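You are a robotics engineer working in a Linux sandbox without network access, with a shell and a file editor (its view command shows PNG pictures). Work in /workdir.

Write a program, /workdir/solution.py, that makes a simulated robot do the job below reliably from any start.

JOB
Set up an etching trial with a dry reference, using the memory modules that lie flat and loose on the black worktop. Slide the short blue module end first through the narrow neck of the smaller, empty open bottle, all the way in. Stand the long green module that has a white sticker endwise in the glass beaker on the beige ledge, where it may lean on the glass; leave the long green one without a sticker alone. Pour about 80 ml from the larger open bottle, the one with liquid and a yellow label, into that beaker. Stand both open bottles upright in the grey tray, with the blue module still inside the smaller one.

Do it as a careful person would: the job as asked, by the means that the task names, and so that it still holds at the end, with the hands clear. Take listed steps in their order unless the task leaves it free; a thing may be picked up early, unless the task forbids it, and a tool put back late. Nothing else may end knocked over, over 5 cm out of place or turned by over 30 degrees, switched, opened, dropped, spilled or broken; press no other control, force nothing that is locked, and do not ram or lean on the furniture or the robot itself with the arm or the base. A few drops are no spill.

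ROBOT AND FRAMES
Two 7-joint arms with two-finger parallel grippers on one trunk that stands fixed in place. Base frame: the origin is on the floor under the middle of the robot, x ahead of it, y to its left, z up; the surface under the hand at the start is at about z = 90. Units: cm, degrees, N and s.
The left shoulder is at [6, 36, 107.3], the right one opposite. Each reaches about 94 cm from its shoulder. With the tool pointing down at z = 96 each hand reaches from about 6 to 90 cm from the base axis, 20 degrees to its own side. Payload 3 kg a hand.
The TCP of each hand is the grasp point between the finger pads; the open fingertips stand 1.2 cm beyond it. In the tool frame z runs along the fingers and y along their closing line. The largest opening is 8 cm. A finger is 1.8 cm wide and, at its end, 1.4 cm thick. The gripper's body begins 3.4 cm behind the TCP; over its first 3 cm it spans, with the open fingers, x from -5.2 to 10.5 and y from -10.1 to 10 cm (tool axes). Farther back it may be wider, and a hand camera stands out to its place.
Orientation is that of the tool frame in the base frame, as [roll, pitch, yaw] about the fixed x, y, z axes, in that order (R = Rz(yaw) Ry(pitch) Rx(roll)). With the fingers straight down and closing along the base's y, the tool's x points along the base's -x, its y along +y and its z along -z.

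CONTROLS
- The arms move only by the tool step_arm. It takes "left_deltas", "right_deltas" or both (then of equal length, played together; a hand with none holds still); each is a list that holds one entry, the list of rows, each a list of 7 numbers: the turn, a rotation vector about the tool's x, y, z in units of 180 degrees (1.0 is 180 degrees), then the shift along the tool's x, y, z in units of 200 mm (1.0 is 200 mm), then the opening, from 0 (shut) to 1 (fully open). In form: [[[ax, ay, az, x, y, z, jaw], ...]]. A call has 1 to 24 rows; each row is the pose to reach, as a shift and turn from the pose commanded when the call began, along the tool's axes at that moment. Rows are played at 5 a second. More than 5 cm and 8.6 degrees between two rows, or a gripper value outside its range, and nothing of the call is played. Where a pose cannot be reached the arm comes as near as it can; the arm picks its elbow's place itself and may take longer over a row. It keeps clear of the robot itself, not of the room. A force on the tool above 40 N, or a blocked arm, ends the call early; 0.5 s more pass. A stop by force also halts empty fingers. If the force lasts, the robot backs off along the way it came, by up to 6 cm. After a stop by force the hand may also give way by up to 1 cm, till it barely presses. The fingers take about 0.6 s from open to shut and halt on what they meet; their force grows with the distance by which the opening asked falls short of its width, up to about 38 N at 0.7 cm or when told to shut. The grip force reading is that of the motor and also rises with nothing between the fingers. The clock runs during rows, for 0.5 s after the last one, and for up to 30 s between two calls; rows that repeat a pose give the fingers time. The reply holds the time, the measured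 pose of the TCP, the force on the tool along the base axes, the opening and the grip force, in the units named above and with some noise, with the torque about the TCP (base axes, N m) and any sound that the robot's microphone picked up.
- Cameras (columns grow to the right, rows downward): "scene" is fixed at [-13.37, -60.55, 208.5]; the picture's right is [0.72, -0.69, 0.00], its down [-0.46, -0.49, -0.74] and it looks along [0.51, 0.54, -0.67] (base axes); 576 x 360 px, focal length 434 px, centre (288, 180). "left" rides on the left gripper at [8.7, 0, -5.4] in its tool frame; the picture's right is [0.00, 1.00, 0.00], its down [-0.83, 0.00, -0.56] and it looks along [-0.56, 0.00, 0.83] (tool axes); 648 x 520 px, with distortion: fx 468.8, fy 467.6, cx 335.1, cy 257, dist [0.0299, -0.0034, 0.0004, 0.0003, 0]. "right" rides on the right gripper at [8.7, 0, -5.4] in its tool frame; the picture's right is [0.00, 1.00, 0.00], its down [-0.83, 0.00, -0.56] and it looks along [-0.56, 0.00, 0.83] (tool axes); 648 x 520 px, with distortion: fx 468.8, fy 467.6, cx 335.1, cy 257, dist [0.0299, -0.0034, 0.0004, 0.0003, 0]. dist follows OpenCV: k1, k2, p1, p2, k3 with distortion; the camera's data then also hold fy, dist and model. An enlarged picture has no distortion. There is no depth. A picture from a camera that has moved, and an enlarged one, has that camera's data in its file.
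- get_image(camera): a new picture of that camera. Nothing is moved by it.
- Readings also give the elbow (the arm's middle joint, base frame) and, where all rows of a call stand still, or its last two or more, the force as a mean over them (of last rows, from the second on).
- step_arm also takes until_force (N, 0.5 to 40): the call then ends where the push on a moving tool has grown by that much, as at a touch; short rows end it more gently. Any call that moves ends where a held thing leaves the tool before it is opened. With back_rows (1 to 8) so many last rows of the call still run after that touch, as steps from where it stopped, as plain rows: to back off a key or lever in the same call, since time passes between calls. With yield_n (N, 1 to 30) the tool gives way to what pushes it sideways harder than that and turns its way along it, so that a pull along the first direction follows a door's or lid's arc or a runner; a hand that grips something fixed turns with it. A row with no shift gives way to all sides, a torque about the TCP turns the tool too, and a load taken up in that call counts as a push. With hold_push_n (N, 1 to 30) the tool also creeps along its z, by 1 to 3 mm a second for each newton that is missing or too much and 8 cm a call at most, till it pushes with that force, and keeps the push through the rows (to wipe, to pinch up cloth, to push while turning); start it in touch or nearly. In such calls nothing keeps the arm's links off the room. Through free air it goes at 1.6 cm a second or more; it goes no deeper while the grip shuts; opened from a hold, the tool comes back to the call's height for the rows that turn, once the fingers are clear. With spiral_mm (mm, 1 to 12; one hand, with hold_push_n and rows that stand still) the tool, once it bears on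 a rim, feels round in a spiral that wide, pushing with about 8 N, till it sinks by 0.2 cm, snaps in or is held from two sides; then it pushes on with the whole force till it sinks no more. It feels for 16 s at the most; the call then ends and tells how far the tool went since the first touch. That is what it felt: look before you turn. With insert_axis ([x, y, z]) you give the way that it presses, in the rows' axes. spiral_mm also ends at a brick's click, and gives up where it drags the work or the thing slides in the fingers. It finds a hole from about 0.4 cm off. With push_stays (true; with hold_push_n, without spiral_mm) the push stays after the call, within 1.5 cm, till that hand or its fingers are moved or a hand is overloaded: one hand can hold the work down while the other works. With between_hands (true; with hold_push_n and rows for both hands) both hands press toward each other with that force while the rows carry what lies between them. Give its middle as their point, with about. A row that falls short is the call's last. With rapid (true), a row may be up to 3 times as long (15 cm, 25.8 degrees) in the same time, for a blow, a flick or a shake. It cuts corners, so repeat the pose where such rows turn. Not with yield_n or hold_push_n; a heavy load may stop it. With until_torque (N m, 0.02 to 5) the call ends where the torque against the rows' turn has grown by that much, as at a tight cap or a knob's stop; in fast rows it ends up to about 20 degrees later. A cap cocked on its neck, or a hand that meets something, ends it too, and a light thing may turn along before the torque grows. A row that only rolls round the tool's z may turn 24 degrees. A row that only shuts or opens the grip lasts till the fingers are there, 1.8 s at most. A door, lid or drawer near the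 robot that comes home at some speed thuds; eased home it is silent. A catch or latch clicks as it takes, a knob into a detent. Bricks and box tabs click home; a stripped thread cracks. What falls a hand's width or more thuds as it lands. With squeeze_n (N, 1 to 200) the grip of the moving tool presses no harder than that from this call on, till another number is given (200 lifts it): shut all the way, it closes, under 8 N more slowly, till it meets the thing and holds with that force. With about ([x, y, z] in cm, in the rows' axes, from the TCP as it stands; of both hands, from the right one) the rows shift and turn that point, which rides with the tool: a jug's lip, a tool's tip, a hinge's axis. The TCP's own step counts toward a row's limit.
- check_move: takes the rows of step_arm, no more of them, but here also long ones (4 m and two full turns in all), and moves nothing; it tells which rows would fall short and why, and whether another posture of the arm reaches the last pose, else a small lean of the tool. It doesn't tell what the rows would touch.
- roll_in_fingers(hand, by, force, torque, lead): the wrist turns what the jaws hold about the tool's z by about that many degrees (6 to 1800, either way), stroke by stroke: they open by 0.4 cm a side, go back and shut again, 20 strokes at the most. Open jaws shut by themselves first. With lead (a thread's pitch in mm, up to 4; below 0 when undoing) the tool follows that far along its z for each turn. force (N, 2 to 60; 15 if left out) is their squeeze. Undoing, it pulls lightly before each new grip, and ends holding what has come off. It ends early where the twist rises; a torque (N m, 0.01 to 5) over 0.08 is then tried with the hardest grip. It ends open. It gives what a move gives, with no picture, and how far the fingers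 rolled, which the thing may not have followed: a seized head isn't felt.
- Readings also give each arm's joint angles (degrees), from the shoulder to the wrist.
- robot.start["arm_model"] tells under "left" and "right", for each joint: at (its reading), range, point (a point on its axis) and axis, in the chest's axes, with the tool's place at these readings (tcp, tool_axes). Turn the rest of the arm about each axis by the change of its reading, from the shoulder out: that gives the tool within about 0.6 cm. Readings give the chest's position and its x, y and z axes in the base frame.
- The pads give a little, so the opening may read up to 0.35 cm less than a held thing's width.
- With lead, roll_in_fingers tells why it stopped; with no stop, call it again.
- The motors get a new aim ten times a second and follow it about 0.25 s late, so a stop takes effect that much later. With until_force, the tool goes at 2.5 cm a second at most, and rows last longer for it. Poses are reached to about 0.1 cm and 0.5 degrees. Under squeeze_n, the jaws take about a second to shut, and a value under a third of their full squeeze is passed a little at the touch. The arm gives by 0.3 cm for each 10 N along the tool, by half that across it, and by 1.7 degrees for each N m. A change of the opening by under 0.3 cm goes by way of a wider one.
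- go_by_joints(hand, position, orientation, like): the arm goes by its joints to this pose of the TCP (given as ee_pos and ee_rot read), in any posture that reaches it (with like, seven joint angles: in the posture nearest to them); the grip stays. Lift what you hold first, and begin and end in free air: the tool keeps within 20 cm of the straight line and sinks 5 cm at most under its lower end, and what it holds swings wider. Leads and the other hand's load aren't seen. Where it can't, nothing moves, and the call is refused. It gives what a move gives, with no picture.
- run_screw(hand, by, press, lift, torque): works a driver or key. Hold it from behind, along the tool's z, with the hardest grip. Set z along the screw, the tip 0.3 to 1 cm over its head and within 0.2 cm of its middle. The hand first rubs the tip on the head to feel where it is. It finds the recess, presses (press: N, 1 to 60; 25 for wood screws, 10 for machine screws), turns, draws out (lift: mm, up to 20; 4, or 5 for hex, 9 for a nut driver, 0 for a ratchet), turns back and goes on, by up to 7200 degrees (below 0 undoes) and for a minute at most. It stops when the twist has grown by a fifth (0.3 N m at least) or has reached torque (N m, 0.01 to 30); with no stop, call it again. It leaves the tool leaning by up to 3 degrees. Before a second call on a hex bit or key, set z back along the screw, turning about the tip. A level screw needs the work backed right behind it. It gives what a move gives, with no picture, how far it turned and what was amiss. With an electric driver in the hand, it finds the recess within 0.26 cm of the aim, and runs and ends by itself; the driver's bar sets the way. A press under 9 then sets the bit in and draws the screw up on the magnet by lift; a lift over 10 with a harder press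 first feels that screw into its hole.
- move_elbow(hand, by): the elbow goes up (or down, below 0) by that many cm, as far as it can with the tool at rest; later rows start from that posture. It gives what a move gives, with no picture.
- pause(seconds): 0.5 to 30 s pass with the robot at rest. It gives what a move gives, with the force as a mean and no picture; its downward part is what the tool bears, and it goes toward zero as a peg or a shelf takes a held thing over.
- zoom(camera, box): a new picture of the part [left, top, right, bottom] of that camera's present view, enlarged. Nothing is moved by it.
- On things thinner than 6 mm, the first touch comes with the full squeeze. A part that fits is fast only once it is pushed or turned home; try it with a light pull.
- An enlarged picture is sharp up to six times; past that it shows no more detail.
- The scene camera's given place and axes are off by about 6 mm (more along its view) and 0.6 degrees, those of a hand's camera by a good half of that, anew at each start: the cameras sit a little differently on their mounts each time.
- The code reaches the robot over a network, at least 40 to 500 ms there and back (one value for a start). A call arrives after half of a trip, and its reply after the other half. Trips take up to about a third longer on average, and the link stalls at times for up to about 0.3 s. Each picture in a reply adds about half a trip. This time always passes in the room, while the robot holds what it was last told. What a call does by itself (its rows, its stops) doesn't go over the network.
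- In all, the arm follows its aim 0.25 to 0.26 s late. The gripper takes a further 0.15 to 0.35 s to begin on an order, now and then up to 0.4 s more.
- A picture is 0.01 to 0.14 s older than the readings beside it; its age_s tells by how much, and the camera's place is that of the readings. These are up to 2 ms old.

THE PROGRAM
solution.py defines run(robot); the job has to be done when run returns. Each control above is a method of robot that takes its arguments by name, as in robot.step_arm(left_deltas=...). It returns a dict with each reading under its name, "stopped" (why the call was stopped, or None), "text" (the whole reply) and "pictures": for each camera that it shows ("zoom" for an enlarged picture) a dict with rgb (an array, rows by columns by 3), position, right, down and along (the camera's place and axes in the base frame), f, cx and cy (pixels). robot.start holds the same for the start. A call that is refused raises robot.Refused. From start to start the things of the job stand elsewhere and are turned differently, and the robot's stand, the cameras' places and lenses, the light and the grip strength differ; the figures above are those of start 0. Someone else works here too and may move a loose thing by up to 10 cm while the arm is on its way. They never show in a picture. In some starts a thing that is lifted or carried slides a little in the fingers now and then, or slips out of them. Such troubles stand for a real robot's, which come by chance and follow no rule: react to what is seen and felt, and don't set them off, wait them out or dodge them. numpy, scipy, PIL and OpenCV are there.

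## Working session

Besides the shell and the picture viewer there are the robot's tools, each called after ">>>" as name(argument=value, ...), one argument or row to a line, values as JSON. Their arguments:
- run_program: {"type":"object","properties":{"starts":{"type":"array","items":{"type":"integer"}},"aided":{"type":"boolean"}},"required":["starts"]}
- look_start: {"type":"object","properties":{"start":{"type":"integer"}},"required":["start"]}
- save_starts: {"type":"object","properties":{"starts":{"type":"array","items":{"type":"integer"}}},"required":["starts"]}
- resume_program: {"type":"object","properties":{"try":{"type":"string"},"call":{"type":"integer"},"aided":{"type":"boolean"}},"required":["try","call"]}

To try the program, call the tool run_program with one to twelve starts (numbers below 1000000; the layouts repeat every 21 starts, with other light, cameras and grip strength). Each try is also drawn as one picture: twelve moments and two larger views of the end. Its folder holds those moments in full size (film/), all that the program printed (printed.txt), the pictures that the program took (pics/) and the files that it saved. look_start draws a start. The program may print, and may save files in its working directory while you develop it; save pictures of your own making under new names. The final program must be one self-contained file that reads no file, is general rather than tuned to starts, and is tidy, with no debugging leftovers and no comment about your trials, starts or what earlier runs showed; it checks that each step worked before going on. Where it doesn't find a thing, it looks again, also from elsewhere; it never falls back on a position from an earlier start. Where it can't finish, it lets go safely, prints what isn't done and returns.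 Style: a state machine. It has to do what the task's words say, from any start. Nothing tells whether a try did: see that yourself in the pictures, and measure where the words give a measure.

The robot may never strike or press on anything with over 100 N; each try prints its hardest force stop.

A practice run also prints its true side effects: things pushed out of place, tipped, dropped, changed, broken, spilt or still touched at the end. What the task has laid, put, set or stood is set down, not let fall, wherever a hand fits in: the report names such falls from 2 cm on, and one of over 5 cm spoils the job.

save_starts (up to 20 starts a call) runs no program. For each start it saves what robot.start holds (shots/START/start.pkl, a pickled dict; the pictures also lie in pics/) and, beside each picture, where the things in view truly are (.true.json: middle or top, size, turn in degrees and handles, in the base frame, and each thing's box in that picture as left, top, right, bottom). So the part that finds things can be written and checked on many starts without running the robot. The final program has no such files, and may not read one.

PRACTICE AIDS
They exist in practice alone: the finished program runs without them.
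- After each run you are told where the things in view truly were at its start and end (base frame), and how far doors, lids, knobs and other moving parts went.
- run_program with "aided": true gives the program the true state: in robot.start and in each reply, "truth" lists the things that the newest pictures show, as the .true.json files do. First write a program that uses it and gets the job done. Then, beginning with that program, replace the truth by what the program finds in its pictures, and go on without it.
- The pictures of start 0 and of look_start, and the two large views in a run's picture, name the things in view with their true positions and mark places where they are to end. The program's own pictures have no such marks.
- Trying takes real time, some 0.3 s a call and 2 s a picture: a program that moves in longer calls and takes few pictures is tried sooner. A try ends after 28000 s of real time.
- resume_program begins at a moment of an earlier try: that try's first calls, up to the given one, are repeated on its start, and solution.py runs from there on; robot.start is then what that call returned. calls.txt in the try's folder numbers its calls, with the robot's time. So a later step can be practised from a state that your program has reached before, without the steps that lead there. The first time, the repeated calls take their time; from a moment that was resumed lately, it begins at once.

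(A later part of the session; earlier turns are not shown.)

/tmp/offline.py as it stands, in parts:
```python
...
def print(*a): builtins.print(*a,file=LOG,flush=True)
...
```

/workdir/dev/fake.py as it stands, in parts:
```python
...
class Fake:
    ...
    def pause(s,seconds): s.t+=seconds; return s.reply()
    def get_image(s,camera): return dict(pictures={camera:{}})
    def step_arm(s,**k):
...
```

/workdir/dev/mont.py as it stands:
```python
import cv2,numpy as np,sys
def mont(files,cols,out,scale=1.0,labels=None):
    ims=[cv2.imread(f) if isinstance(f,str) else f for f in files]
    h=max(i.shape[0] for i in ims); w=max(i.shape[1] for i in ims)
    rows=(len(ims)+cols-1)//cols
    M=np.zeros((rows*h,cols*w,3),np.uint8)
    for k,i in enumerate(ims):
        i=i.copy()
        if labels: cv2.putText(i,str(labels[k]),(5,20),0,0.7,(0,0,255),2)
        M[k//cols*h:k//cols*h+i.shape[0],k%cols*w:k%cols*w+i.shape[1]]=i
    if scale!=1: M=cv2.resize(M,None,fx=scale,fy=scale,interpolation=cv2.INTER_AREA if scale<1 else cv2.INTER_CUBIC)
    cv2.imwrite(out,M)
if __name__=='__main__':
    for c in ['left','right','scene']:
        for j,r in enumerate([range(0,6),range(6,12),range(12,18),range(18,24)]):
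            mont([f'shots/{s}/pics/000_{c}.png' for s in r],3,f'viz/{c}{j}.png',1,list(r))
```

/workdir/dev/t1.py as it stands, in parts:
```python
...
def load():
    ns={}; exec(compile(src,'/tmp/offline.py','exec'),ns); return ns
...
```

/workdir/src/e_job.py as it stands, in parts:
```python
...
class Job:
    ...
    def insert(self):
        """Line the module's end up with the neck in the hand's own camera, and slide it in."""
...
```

View /workdir/viz/m348b.png

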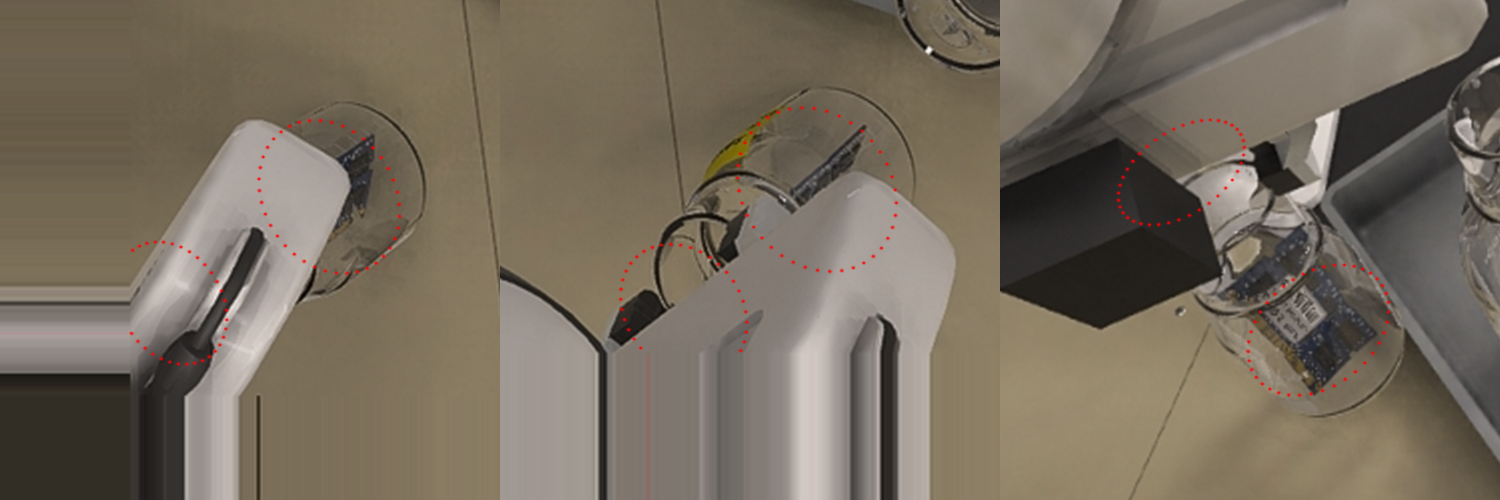

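```bash
cd /workdir; cat > /tmp/a2.py <<'E'
import glob,pickle,numpy as np,collections
np.set_printoptions(precision=2,suppress=True)
N=dict(sample='sample bottle',etchant='etchant bottle')
for d in sorted(glob.glob('/workdir/runs/02[2-7]_start*')):
    out=[]
    for f in sorted(glob.glob(d+'/v/*.pkl')):
        p=pickle.load(open(f,'rb'))
        for side,g in p.get('grips',{}).items():
            if g and g[0] in N and N[g[0]] in p['truth']:
                B=p['T'][side]@g[1]; t=p['truth'][N[g[0]]]
                H={'sample':9.35,'etchant':13.7}[g[0]]
                c=B[:3,3]+B[:3,2]*H/2
                e=np.array(t['centre'])-c
                if B[2,2]>0.9 and np.linalg.norm(e[:2])<1.2:
                    neck=np.linalg.inv(g[1])[2,3]>8
                    out.append('%s%s%s:%.1f/%d'%(f.split('/')[-1][:3],g[0][0],'N' if neck else '',e[2],t['tilt'])) if neck else None
    print(d[-12:],' '.join(out))
E
python /tmp/a2.py; grep -l "left the tool\|slipped out" runs/02[0-7]*/log.txt | while read f; do echo $f; grep -B1 "left the tool\|slipped out" $f | grep step | cut -c1-250; done
```

```text
022_start211 182sN:0.0/1 188sN:-0.0/0 189sN:-0.0/0 196sN:-0.0/0 198sN:0.0/0 200sN:-0.0/0 202sN:0.1/0
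022_start213 193sN:-0.1/0 195sN:-0.0/0 197sN:-0.0/0
022_start214 228sN:-0.0/0 232sN:-0.1/0 237sN:-0.1/0 240sN:-0.1/0 245sN:-0.1/0 248sN:-0.1/0 253sN:-0.1/0 256sN:-0.1/0 260sN:-0.1/0 263sN:-0.1/0 268sN:-0.1/0
022_start217 189sN:0.1/0 191sN:0.1/0 193sN:0.0/0 195sN:0.0/0 197sN:0.0/0
022_start219 180sN:0.1/0 184sN:0.0/0 191sN:-0.0/0 194sN:-0.0/0 202sN:-0.0/0 204sN:0.0/0
022_start221 190sN:-0.0/0 192sN:-0.1/0 194sN:-0.0/0
022_start223 168sN:0.0/0 170sN:-0.0/0 172sN:-0.0/0 174sN:-0.0/0 176sN:0.0/0
022_start224 163sN:-0.1/0 165sN:-0.1/0
022_start226 
022_start227 172sN:-0.1/0 174sN:-0.1/0 176sN:-0.1/0 178sN:-0.1/0
023_start214 183sN:0.0/0 187sN:-0.1/0 193sN:-0.1/0 195sN:-0.1/0
023_start226 165sN:-0.0/0 167sN:0.0/0 169sN:0.0/0
023_start231 
023_start233 192sN:0.0/0 194sN:0.0/0 196sN:0.0/0
023_start236 179sN:-0.0/0 181sN:0.0/0 183sN:0.0/0
023_start237 156sN:-0.1/0 158sN:-0.1/0 160sN:-0.1/0
023_start239 186sN:-0.0/0 188sN:0.0/0 190sN:-0.0/0
023_start241 170sN:-0.0/0 172sN:-0.1/0 174sN:-0.1/0
023_start243 185sN:-0.0/0 187sN:-0.1/0 189sN:0.0/0
023_start246 173sN:-0.1/0 176sN:-0.1/0 180sN:-0.1/0 182sN:-0.1/0 184sN:-0.1/0
023_start249 175sN:-0.0/0 177sN:0.0/0 179sN:0.0/0
023_start251 190sN:0.0/0 192sN:0.0/0 194sN:0.0/0
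024_start125 104sN:0.0/0 105sN:0.0/0 108sN:0.1/0 109sN:0.1/0 111sN:-0.0/0 112sN:-0.0/0 114sN:0.1/0 115sN:0.1/0
024_start231 093sN:0.1/0 094sN:0.1/0 097sN:0.1/0 098sN:0.1/0 100sN:0.0/0 101sN:0.0/0 103sN:0.1/0 104sN:0.1/0
024_start239 
024_start251 103sN:-0.1/0 104sN:-0.1/0 107sN:-0.1/0 108sN:-0.1/0 110sN:-0.1/0 111sN:-0.1/0 113sN:0.0/0 114sN:0.0/0
025_start239 
025_start302 
025_start304 
025_start307 
026_start125 210sN:0.0/0 215sN:-0.0/0 224sN:-0.1/0 226sN:-0.0/0 228sN:-0.0/0
026_start214 198sN:-0.1/0 200sN:-0.1/0 202sN:-0.0/0
026_start231 172eN:0.0/0 174eN:0.0/0 176eN:-0.0/0 205sN:0.0/0 207sN:0.0/0 209sN:-0.0/0
026_start239 192sN:0.0/0 194sN:-0.0/0 196sN:-0.0/0
026_start311 183sN:-0.1/0 185sN:-0.0/0 187sN:-0.0/0 189sN:-0.1/0
026_start313 
026_start316 185sN:0.1/0 191sN:0.0/0 200sN:0.0/0 202sN:0.0/0 204sN:-0.0/0
026_start318 191sN:-0.1/0
026_start320 195sN:0.0/0 197sN:-0.0/0 199sN:0.0/0
026_start322 221sN:0.0/0 223sN:-0.0/0 225sN:0.1/0
027_start313 201sN:0.0/0 203sN:0.1/0 205sN:-0.0/0 207sN:-0.0/0
027_start336 
027_start337 319sN:-0.0/0 325sN:0.0/0 332sN:0.0/0 334sN:-0.0/0 336sN:0.0/0
027_start339 185eN:-0.0/0 187eN:0.1/0 189eN:-0.0/0 222sN:-0.0/0 224sN:0.0/0 226sN:0.0/0 228sN:-0.1/0
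027_start341 316sN:-0.0/0 321sN:-0.0/0 329sN:-0.0/0 331sN:-0.1/0 333sN:0.0/0
027_start344 
027_start345 199eN:-0.1/0 201eN:-0.1/0 203eN:-0.0/0 205eN:-0.1/0 238sN:-0.0/0 240sN:-0.0/0 242sN:-0.0/0
027_start346 172eN:0.0/0 174eN:-0.0/0 176eN:0.1/0 178eN:0.0/0 206sN:-0.0/0 208sN:0.0/0 210sN:-0.1/0 212sN:-0.0/0
027_start347 199sN:-0.1/0 201sN:-0.1/0 203sN:-0.1/0 205sN:-0.1/0
027_start348 184eN:-0.0/0 216eN:-0.0/0 218eN:0.1/0 220eN:-0.0/0 222eN:0.1/0 260sN:-1.9/1 262sN:-1.9/1 264sN:-1.8/0 266sN:-1.9/1 270sN:-1.9/1 275sN:-1.9/1 277sN:-1.8/2 280sN:-1.8/2 283sN:-1.8/2 284sN:-1.8/2 285sN:-1.8/2 288sN:-1.8/2 289sN:-1.8/2 290sN:-1.8/2 294sN:-1.8/2 295sN:-1.8/2 296sN:-1.8/2 299sN:-1.8/2 301sN:-1.8/2 302sN:-1.8/2 303sN:-1.8/2 304sN:-1.8/2 308sN:-1.8/2 309sN:-1.8/2 310sN:-1.8/2 311sN:-1.8/2 313sN:-1.8/2 316sN:-1.8/2 319sN:-1.8/2 323sN:-1.8/2 325sN:-1.8/2 328sN:-1.8/2 329sN:-1.8/2 330sN:-1.8/2 334sN:-1.8/2 335sN:-1.8/2 336sN:-1.8/2 337sN:-1.8/2 341sN:-1.8/2 342sN:-1.8/2 343sN:-1.8/2 344sN:-1.8/2 346sN:-1.8/2 347sN:-1.8/2 348sN:-1.8/2 349sN:-1.8/2 352sN:-1.8/2 353sN:-1.8/2 354sN:-1.8/2 355sN:-1.8/2 358sN:-1.8/2 364sN:-1.8/2 365sN:-1.8/2 366sN:-1.8/2 367sN:-1.8/2 370sN:-1.8/2 371sN:-1.8/2 372sN:-1.8/2 373sN:-1.8/2 378sN:-1.8/2 379sN:-1.8/2 380sN:-1.8/2 381sN:-1.8/2 398sN:-1.8/2 399sN:-1.8/2
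027_start350 295sN:0.0/0 299sN:0.0/0 303sN:0.0/0 305sN:-0.0/0 307sN:-0.0/0 309sN:0.0/0
027_start354 340sN:0.0/0 343sN:0.0/0 346sN:0.0/0 348sN:-0.0/0 350sN:0.1/0
runs/020_start123/log.txt
  32 step l  t 76.5 STOP stopped in row 8 (left hand): the held thing left the tool; the commanded pose is now the measured one [62.79, -8.18, 108.39] F [0.2, 0.2, 0.4] open 0.0 q [56, 47, -20, 50, -14, 96, -68]  
runs/022_start214/log.txt
  32 step r  t 67.9 STOP stopped in row 8 (right hand): the held thing left the tool; the commanded pose is now the measured one [57.66, -23.54, 107.43] F [0.0, -1.0, 0.6] open 0.01 q [23, -9, -18, 135, 56, 48, 75]  
  100 step r  t 250.3 STOP stopped in row 8 (right hand): the held thing left the tool; the commanded pose is now the measured one [59.01, -24.62, 106.97] F [-0.2, 0.2, 0.6] open 0.05 q [-12, -4, 13, 129, 55, 57, 68]  
runs/023_start231/log.txt
  131 step r  t 454.9  [48.89, 3.34, 102.13] F [0.4, 0.0, -2.9] open 6.83 q [52, 3, -7, 127, -26, 37, -116]  
  132 step r  t 457.4 STOP stopped in row 10 (right hand): the held thing left the tool; the commanded pose is now the measured one [47.96, 3.58, 101.39] F [-1.7, -2.1, 9.8] open 4.64 q [54, 2, -7, 133, -82, 35, -65]  
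runs/026_start313/log.txt
  92 step l  t 155.5 STOP stopped in row 3 (left hand): the held thing left the tool; the commanded pose is now the measured one [42.62, -27.53, 110.06] F [0.3, -1.0, -0.5] open 0.0 q [33, 19, 30, 105, 68, 18, -90]  
runs/026_start318/log.txt
  192 step r  t 630.6 STOP stopped in row 14 (right hand): the held thing left the tool; the commanded pose is now the measured one [41.82, -27.22, 113.82] F [-0.6, 0.1, -0.1] open 0.0 q [-2, -35, 13, 142, 8, 73, 66]  ['heard: thud']
runs/027_start336/log.txt
  30 step r  t 58.2 STOP stopped in row 8 (right hand): the held thing left the tool; the commanded pose is now the measured one [67.81, -8.37, 108.45] F [0.0, 0.6, 0.3] open 0.0 q [42, 13, -26, 109, 63, 46, 86]  
runs/027_start348/log.txt
  185 step l  t 600.0 STOP stopped in row 16 (left hand): the held thing left the tool; the commanded pose is now the measured one [48.11, 13.77, 106.17] F [0.0, 1.0, -0.3] open 0.02 q [-16, -6, 37, 124, 20, 75, 43]  
runs/027_start354/log.txt
  216 step l  t 590.9  [37.15, 25.54, 101.31] F [-0.5, 0.4, 3.1] open 4.66 q [16, -3, 29, 141, -41, 100, -29]  
```

```bash
cd /workdir; cat > /tmp/a3.py <<'E'
import glob,pickle,numpy as np,re
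for d in sorted(glob.glob('/workdir/runs/02[67]_start*')):
    seen=set()
    for f in sorted(glob.glob(d+'/v/*stow*.pkl')):
        p=pickle.load(open(f,'rb'))
        for side,g in p.get('grips',{}).items():
            if g and g[0] in('sample','etchant') and np.linalg.inv(g[1])[2,3]>8 and g[0] not in seen:
                seen.add(g[0]); n=int(f.split('/')[-1][:3])
                L=[l for l in open(d+'/log.txt') if re.match(r'  \d+ step',l) and int(l.split()[0])<n]
                print(d[-12:],g[0],side,'pitch %.0f'%np.degrees(np.arcsin(-p['T'][side][2,2])),'call',L[-1].split()[0])
E
python /tmp/a3.py; sed -n 250,258p runs/027_start348/calls.txt
```

```text
026_start125 sample left pitch 90 call 207
026_start214 sample left pitch 90 call 196
026_start231 etchant right pitch 90 call 167
026_start231 sample right pitch nan call 202
026_start239 sample right pitch 90 call 190
026_start311 sample right pitch 50 call 181
026_start316 sample left pitch 90 call 182
026_start318 sample right pitch 90 call 188
026_start320 sample left pitch 90 call 191
026_start322 sample right pitch 90 call 218
027_start313 sample left pitch 90 call 198
027_start337 sample left pitch 90 call 314
027_start339 etchant left pitch 90 call 181
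027_start339 sample left pitch 90 call 216
027_start341 sample left pitch 90 call 313
027_start345 etchant right pitch 89 call 196
027_start345 sample left pitch 90 call 233
027_start346 etchant left pitch 70 call 169
027_start346 sample right pitch 90 call 203
027_start347 sample right pitch 90 call 196
027_start348 etchant left pitch 70 call 180
027_start348 sample right pitch 70 call 256
027_start350 sample right pitch 90 call 292
027_start354 sample left pitch 90 call 338
250 776.4 s step_arm
251 776.6 s get_image
252 778.6 s step_arm
253 778.7 s get_image
254 781.7 s step_arm
255 783.3 s step_arm
256 785.1 s step_arm
257 788.7 s go_by_joints
258 790.4 s go_by_joints/tmp/a3.py:10: RuntimeWarning: invalid value encountered in arcsin
  print(d[-12:],g[0],side,'pitch %.0f'%np.degrees(np.arcsin(-p['T'][side][2,2])),'call',L[-1].split()[0])
```

```bash
cd /workdir; cat > dev/neck_collect.py <<'E'
import numpy as np, pickle, cv2, os
from scipy.spatial.transform import Rotation
def run(robot):
    r=robot.pause(seconds=0.5); side='left' if r['left_opening']<5 else 'right'; S=dict(r=r,n=0); os.makedirs('v',exist_ok=True)
    def T():
        M=np.eye(4); M[:3,:3]=Rotation.from_euler('xyz',S['r'][side+'_ee_rot'],degrees=True).as_matrix(); M[:3,3]=S['r'][side+'_ee_pos']; return M
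    def move(v,jaw,n=6,yaw=0,**k):
        R=T()[:3,:3]; d=R.T@np.array(v,float)/20; a=R.T@[0,0,yaw/180]
        S['r']=robot.step_arm(**{side+'_deltas':[[[*(a*(i+1)/n).tolist(),*(d*(i+1)/n).tolist(),jaw] for i in range(n)]]},**k)
    def shot():
        r=robot.get_image(camera=side); p=dict(r['pictures'][side]); t=r.get('truth') or []
        t=t['things'] if isinstance(t,dict) else t
        p.update(T={side:T()},side=side,opening=S['r'][side+'_opening'],truth={x['name']:x for x in t},q=S['r'][side+'_joint angles'])
        fn='v/%03d_neck'%S['n']; S['n']+=1; cv2.imwrite(fn+'.png',p.pop('rgb')[...,::-1]); pickle.dump(p,open(fn+'.pkl','wb'))
    shot()
    z0=T()[2,3]-1.95
    for slide in (0.0,0.5,1.0,1.6):
        move([0,0,-3],0,24,until_force=2.5); move([0,0,0],0.7,3); move([0,0,z0+slide-T()[2,3]],0.7,4); move([0,0,0],0,4)
        move([0,0,2.5],0,8); shot()
        move([0,0,0],0,8,yaw=30); shot(); move([0,0,0],0,8,yaw=-30)
E
cp dev/neck_collect.py solution.py
```

```text
(no output)
```

>>> resume_program(
  try="027_start348",
  call=256,
  aided=true,
)

```text
start 348: the program ran to its end; ended at 843 s after 38 calls; force stops 0; side effects: sample bottle is still touched; picture: runs/028_start348/film.png
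truly, at the start (base frame, cm): laptop memory module middle [58.6, -5.7, 90.5], turned 72.0 degrees; sample bottle top [38.7, -33.6, 90.4], turned -20.0 degrees; column stand middle [88.9, 21.9, 118.0], turned -90.0 degrees; memory module middle [60.1, -4.0, 90.2], turned -99.0 degrees; beaker top [32.0, 16.5, 90.4], turned -114.0 degrees; etchant bottle middle [35.8, 27.8, 96.8], turned -157.0 degrees; lab beaker middle [32.1, 16.7, 94.7], turned -114.0 degrees; laptop tray middle [30.2, -3.5, 91.6], turned -107.0 degrees; sample bottle middle [38.7, -33.6, 94.7], turned -20.0 degrees; thin PTFE tubing middle [79.6, 16.3, 116.0]; luer collar middle [74.6, 24.6, 108.0], turned -150.0 degrees; luer socket middle [75.1, 23.7, 108.1], turned -150.0 degrees; luer socket middle [72.1, 5.3, 114.5], turned -91.0 degrees; luer collar middle [72.1, 5.5, 113.6], turned -91.0 degrees; thin PTFE tubing middle [83.8, 22.1, 117.0]; bluish PTFE tubing middle [71.9, 26.5, 105.7]
truly, at the end (base frame, cm): laptop memory module middle [38.7, -33.2, 96.4], turned 149.0 degrees; sample bottle top [38.6, -33.4, 93.0], turned -17.0 degrees; column stand middle [88.9, 21.9, 118.0], turned -90.0 degrees; memory module middle [32.8, 16.2, 96.3], turned -25.0 degrees; beaker top [32.1, 16.5, 90.4], turned -112.0 degrees; etchant bottle middle [30.9, 1.0, 97.2], turned -127.0 degrees; lab beaker middle [32.1, 16.6, 94.7], turned -112.0 degrees; laptop tray middle [30.2, -3.5, 91.6], turned -107.0 degrees; sample bottle middle [38.6, -33.5, 97.3], turned -17.0 degrees; pump cord middle [67.8, -27.2, 91.8]; thick silicone tubing middle [70.4, -6.8, 96.9]; memory module middle [63.3, -1.3, 90.1], turned -99.0 degrees; sample bottle cap middle [80.0, -30.0, 91.2], turned -90.0 degrees
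truly, parts that move: pump speed dial turns from 0 (shut) to 270 (open) degrees: 129.6 at the start, 129.6 to 129.6 on the way, 129.6 at the end; white tube clamp turns from 0 (shut) to 60 (open) degrees: -0 at the start, -0 to -0 on the way, -0 at the end; pump rotor turns from 0 (shut) to 360 (open) degrees: -0 at the start, -0 to -0 on the way, -0 at the end; tube clamp catch slides from 0 (shut) to 5 (open) mm: -0 at the start, -0 to -0 on the way, -0 at the end; pump power switch turns from -14 (shut) to 14 (open) degrees: 14 at the start, 14 to 14 on the way, 14 at the end
```

>>> resume_program(
  try="027_start345",
  call=196,
  aided=true,
)

```text
start 345: the program ran to its end; ended at 689 s after 38 calls; force stops 0; side effects: etchant bottle is still touched; picture: runs/029_start345/film.png
truly, at the start (base frame, cm): laptop memory module middle [58.6, -10.7, 90.5], turned 72.0 degrees; sample bottle top [39.5, -22.4, 90.4], turned -151.0 degrees; column stand middle [88.9, 16.9, 118.0], turned -90.0 degrees; memory module middle [60.1, -9.0, 90.2], turned -99.0 degrees; beaker top [44.5, -9.0, 90.4], turned -44.0 degrees; etchant bottle middle [40.6, 17.3, 96.8], turned 145.0 degrees; lab beaker middle [44.4, -8.9, 94.7], turned -44.0 degrees; laptop tray middle [30.0, -6.0, 91.6], turned -90.0 degrees; sample bottle middle [39.5, -22.4, 94.7], turned -151.0 degrees; luer socket middle [72.1, 0.3, 114.5], turned -91.0 degrees; luer collar middle [72.1, 0.5, 113.6], turned -91.0 degrees; luer collar middle [75.6, -14.6, 109.2], turned -86.0 degrees; thin PTFE tubing middle [74.5, -6.9, 115.4]; thick silicone tubing middle [74.6, -18.0, 102.3]; thick silicone tubing middle [72.7, 2.4, 108.7]; pump speed dial middle [79.1, -15.5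, 108.0], turned to 129.6 degrees (shut 0.0, open 270.0)
truly, at the end (base frame, cm): laptop memory module middle [39.7, -22.4, 93.8], turned 128.0 degrees; sample bottle top [39.5, -22.4, 90.4], turned -151.0 degrees; column stand middle [88.9, 16.9, 118.0], turned -90.0 degrees; memory module middle [45.2, -9.4, 96.3], turned -29.0 degrees; beaker top [44.5, -9.0, 90.4], turned -44.0 degrees; etchant bottle middle [45.5, 0.7, 99.3], turned 64.0 degrees; lab beaker middle [44.4, -8.9, 94.7], turned -44.0 degrees; laptop tray middle [30.0, -6.0, 91.6], turned -90.0 degrees; sample bottle middle [39.5, -22.4, 94.7], turned -151.0 degrees; thin PTFE tubing middle [68.2, 2.3, 97.2]; memory module middle [63.3, -6.3, 90.1], turned -99.0 degrees; flow cell middle [66.8, 7.2, 94.3], turned -112.0 degrees; luer socket middle [71.3, 0.8, 104.8], turned -84.0 degrees; luer collar middle [71.8, 1.0, 105.6], turned -84.0 degrees; thick silicone tubing middle [72.7, 2.4, 108.7]; luer collar middle [72.1, 0.5, 113.6], turned -91.0 degrees
truly, parts that move: pump speed dial turns from 0 (shut) to 270 (open) degrees: 129.6 at the start, 129.6 to 129.6 on the way, 129.6 at the end; pump power switch turns from -14 (shut) to 14 (open) degrees: 14 at the start, 14 to 14 on the way, 14 at the end; white tube clamp turns from 0 (shut) to 60 (open) degrees: -0 at the start, -0 to -0 on the way, -0 at the end; tube clamp catch slides from 0 (shut) to 5 (open) mm: -0 at the start, -0 to -0 on the way, -0 at the end; max key slides from 0 (shut) to 2 (open) mm: -0 at the start, -0 to -0 on the way, -0 at the end
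```

>>> resume_program(
  try="026_start311",
  call=181,
  aided=true,
)

```text
start 311: the program ran to its end; ended at 561 s after 38 calls; force stops 0; side effects: sample bottle is still touched; picture: runs/030_start311/film.png
truly, at the start (base frame, cm): laptop memory module middle [63.6, -0.7, 90.5], turned 72.0 degrees; sample bottle top [54.0, -26.2, 90.4], turned -106.0 degrees; column stand middle [93.9, 26.9, 118.0], turned -90.0 degrees; memory module middle [65.1, 1.0, 90.2], turned -99.0 degrees; beaker top [54.5, 35.4, 90.4], turned -134.0 degrees; etchant bottle middle [43.7, 28.7, 96.8], turned 170.0 degrees; lab beaker middle [54.6, 35.5, 94.7], turned -134.0 degrees; laptop tray middle [35.2, 6.9, 91.6], turned 17.0 degrees; sample bottle middle [54.0, -26.2, 94.7], turned -106.0 degrees; pump plug middle [50.7, -42.7, 107.0], turned -90.0 degrees; luer collar middle [80.6, -4.7, 109.2], turned -86.0 degrees; white vent plug middle [75.8, 24.8, 103.4], turned -90.0 degrees; bluish PTFE tubing middle [76.9, 31.5, 105.7]; bluish PTFE tubing middle [77.9, 21.7, 105.7]; white vent plug middle [75.0, 30.0, 101.4], turned -90.0 degrees; thick silicone tubing middle [77.7, 12.4, 108.7]
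truly, at the end (base frame, cm): laptop memory module middle [53.9, -26.2, 96.4], turned 150.0 degrees; sample bottle top [54.2, -26.2, 93.0], turned -106.0 degrees; column stand middle [93.9, 26.9, 118.0], turned -90.0 degrees; memory module middle [55.0, 34.8, 96.3], turned -45.0 degrees; etchant bottle middle [31.7, 5.9, 97.2], turned 129.0 degrees; lab beaker middle [54.6, 35.5, 94.7], turned -134.0 degrees; laptop tray middle [35.2, 6.9, 91.6], turned 17.0 degrees; sample bottle middle [54.2, -26.2, 97.2], turned -106.0 degrees; pump plug middle [50.7, -42.7, 107.0], turned -90.0 degrees; pump cord middle [72.8, -22.2, 91.8]; thick silicone tubing middle [79.6, -8.0, 102.3]; thick silicone tubing middle [75.4, -1.9, 96.9]; memory module middle [68.3, 3.6, 90.1], turned -99.0 degrees; white tube clamp middle [79.8, -1.9, 98.8], turned to -0.0 degrees (shut 0.0, open 60.0); etchant bottle cap middle [93.0, -20.0, 91.2], turned -90.0 degrees; luer collar middle [78.2, 7.5, 100.7], turned -94.0 degrees
truly, parts that move: white tube clamp turns from 0 (shut) to 60 (open) degrees: -0 at the start, -0 to -0 on the way, -0 at the end; pump speed dial turns from 0 (shut) to 270 (open) degrees: 129.6 at the start, 129.6 to 129.6 on the way, 129.6 at the end; pump power switch turns from -14 (shut) to 14 (open) degrees: 14 at the start, 14 to 14 on the way, 14 at the end; max key slides from 0 (shut) to 2 (open) mm: -0 at the start, -0 to -0 on the way, -0 at the end; zero key slides from 0 (shut) to 2 (open) mm: -0 at the start, -0 to -0 on the way, -0 at the end
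```

>>> resume_program(
  try="026_start318",
  call=188,
  aided=true,
)

```text
start 318: the program ran to its end; ended at 689 s after 38 calls; force stops 0; side effects: none; picture: runs/031_start318/film.png
truly, at the start (base frame, cm): laptop memory module middle [58.6, -5.7, 90.5], turned 72.0 degrees; sample bottle top [42.4, -27.1, 90.4], turned 135.0 degrees; column stand middle [88.9, 21.9, 118.0], turned -90.0 degrees; memory module middle [60.1, -4.0, 90.2], turned -99.0 degrees; beaker top [41.9, -2.9, 90.4], turned 177.0 degrees; etchant bottle middle [40.7, 20.9, 96.8], turned -13.0 degrees; lab beaker middle [42.1, -2.9, 94.7], turned 177.0 degrees; laptop tray middle [27.4, -6.9, 91.6], turned 87.0 degrees; sample bottle middle [42.4, -27.1, 94.7], turned 135.0 degrees; pump plug middle [45.7, -47.7, 107.0], turned -90.0 degrees; luer socket middle [72.1, 5.2, 114.5], turned -91.0 degrees; luer collar middle [72.1, 5.5, 113.6], turned -91.0 degrees; thick silicone tubing middle [72.7, 7.4, 108.7]; thin PTFE tubing middle [74.5, -1.9, 115.4]; thin PTFE tubing middle [79.6, 16.3, 116.0]; luer collar middle [71.8, 5.9, 105.6], turned -84.0 degrees
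truly, at the end (base frame, cm): laptop memory module middle [42.3, -27.2, 93.8], turned 111.0 degrees; column stand middle [88.9, 21.9, 118.0], turned -90.0 degrees; memory module middle [42.6, -3.3, 96.3], turned -35.0 degrees; beaker top [41.9, -2.9, 90.4], turned 177.0 degrees; etchant bottle middle [27.0, -10.4, 97.2], turned -135.0 degrees; lab beaker middle [42.1, -2.9, 94.7], turned 177.0 degrees; sample bottle middle [42.5, -27.2, 94.7], turned 136.0 degrees; pump cord middle [67.8, -27.2, 91.8]; thick silicone tubing middle [70.4, -6.9, 96.9]; thick silicone tubing middle [74.6, -13.0, 102.3]; memory module middle [63.3, -1.4, 90.1], turned -99.0 degrees; white tube clamp middle [74.8, -6.9, 98.8], turned to -0.0 degrees (shut 0.0, open 60.0); sample bottle cap middle [80.0, -30.0, 91.2], turned -90.0 degrees; pump speed dial middle [79.1, -10.5, 108.0], turned to 129.6 degrees (shut 0.0, open 270.0); zero key middle [78.1, -5.6, 103.9], slid to -0.0 (shut 0.0, open 0.2); tube clamp catch middle [75.8, -1.8, 97.7], slid to -0.0 (shut 0.0, open 0.5)
truly, parts that move: pump speed dial turns from 0 (shut) to 270 (open) degrees: 129.6 at the start, 129.6 to 129.6 on the way, 129.6 at the end; white tube clamp turns from 0 (shut) to 60 (open) degrees: -0 at the start, -0 to -0 on the way, -0 at the end; tube clamp catch slides from 0 (shut) to 5 (open) mm: -0 at the start, -0 to -0 on the way, -0 at the end; pump power switch turns from -14 (shut) to 14 (open) degrees: 14 at the start, 14 to 14 on the way, 14 at the end; zero key slides from 0 (shut) to 2 (open) mm: -0 at the start, -0 to -0 on the way, -0 at the end
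```

```bash
cd /workdir; ls runs | tail -4; python - <<'E'
import sys,glob; sys.path.insert(0,'/workdir/dev')
from mont import mont
fs=[]
for d in sorted(glob.glob('/workdir/runs/02[89]_*')+glob.glob('/workdir/runs/03[01]_*')):
    fs+= [f'{d}/v/{n:03d}_neck.png' for n in (0,3,5,7)]
mont(fs,4,'/workdir/viz/neck.png',0.7)
E
```

```text
028_start348
029_start345
030_start311
031_start318
```

View /workdir/viz/neck.png

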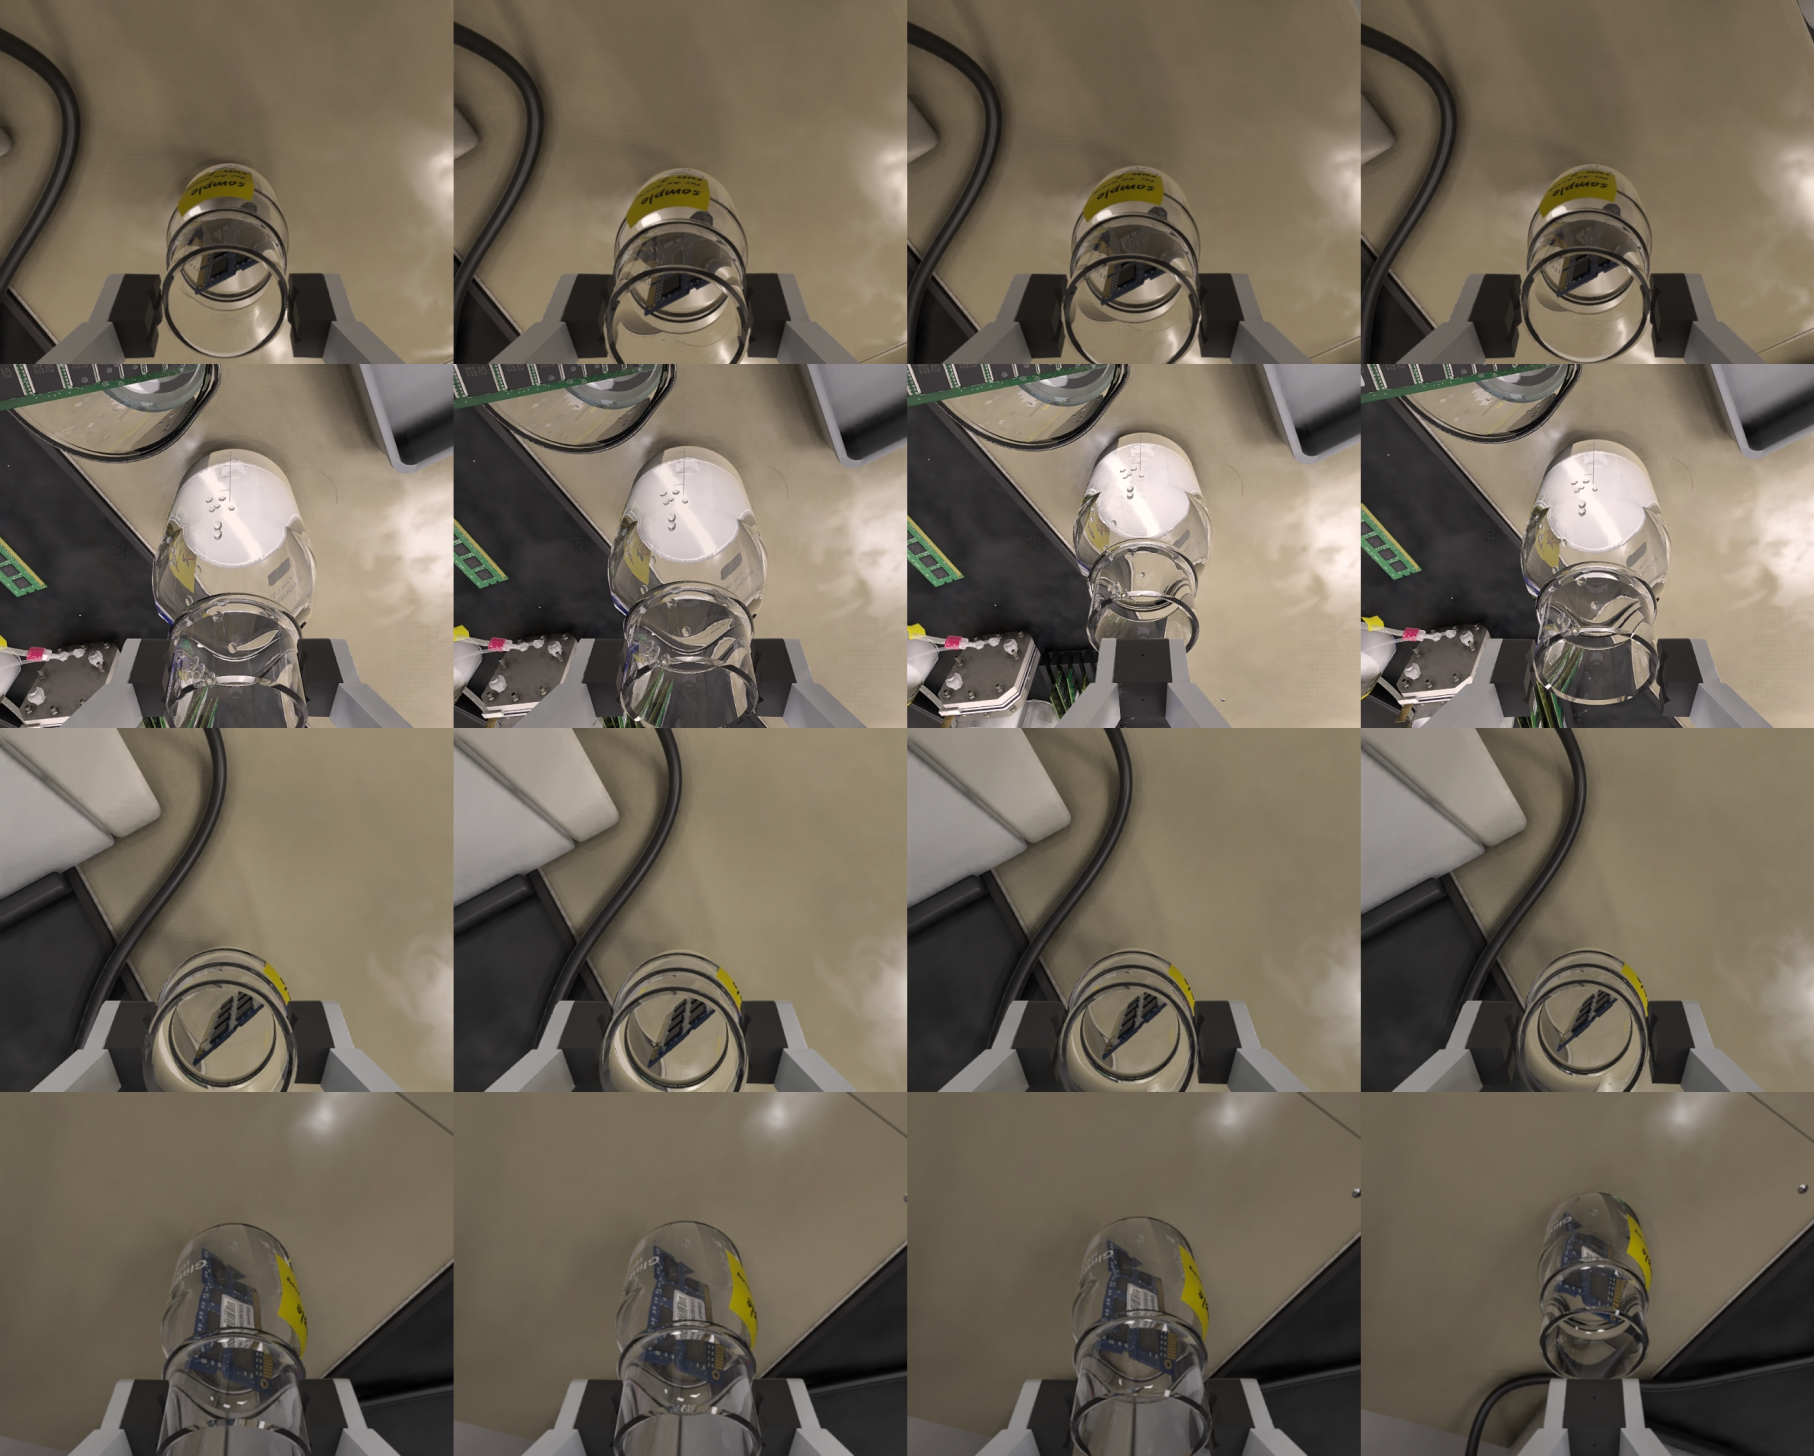

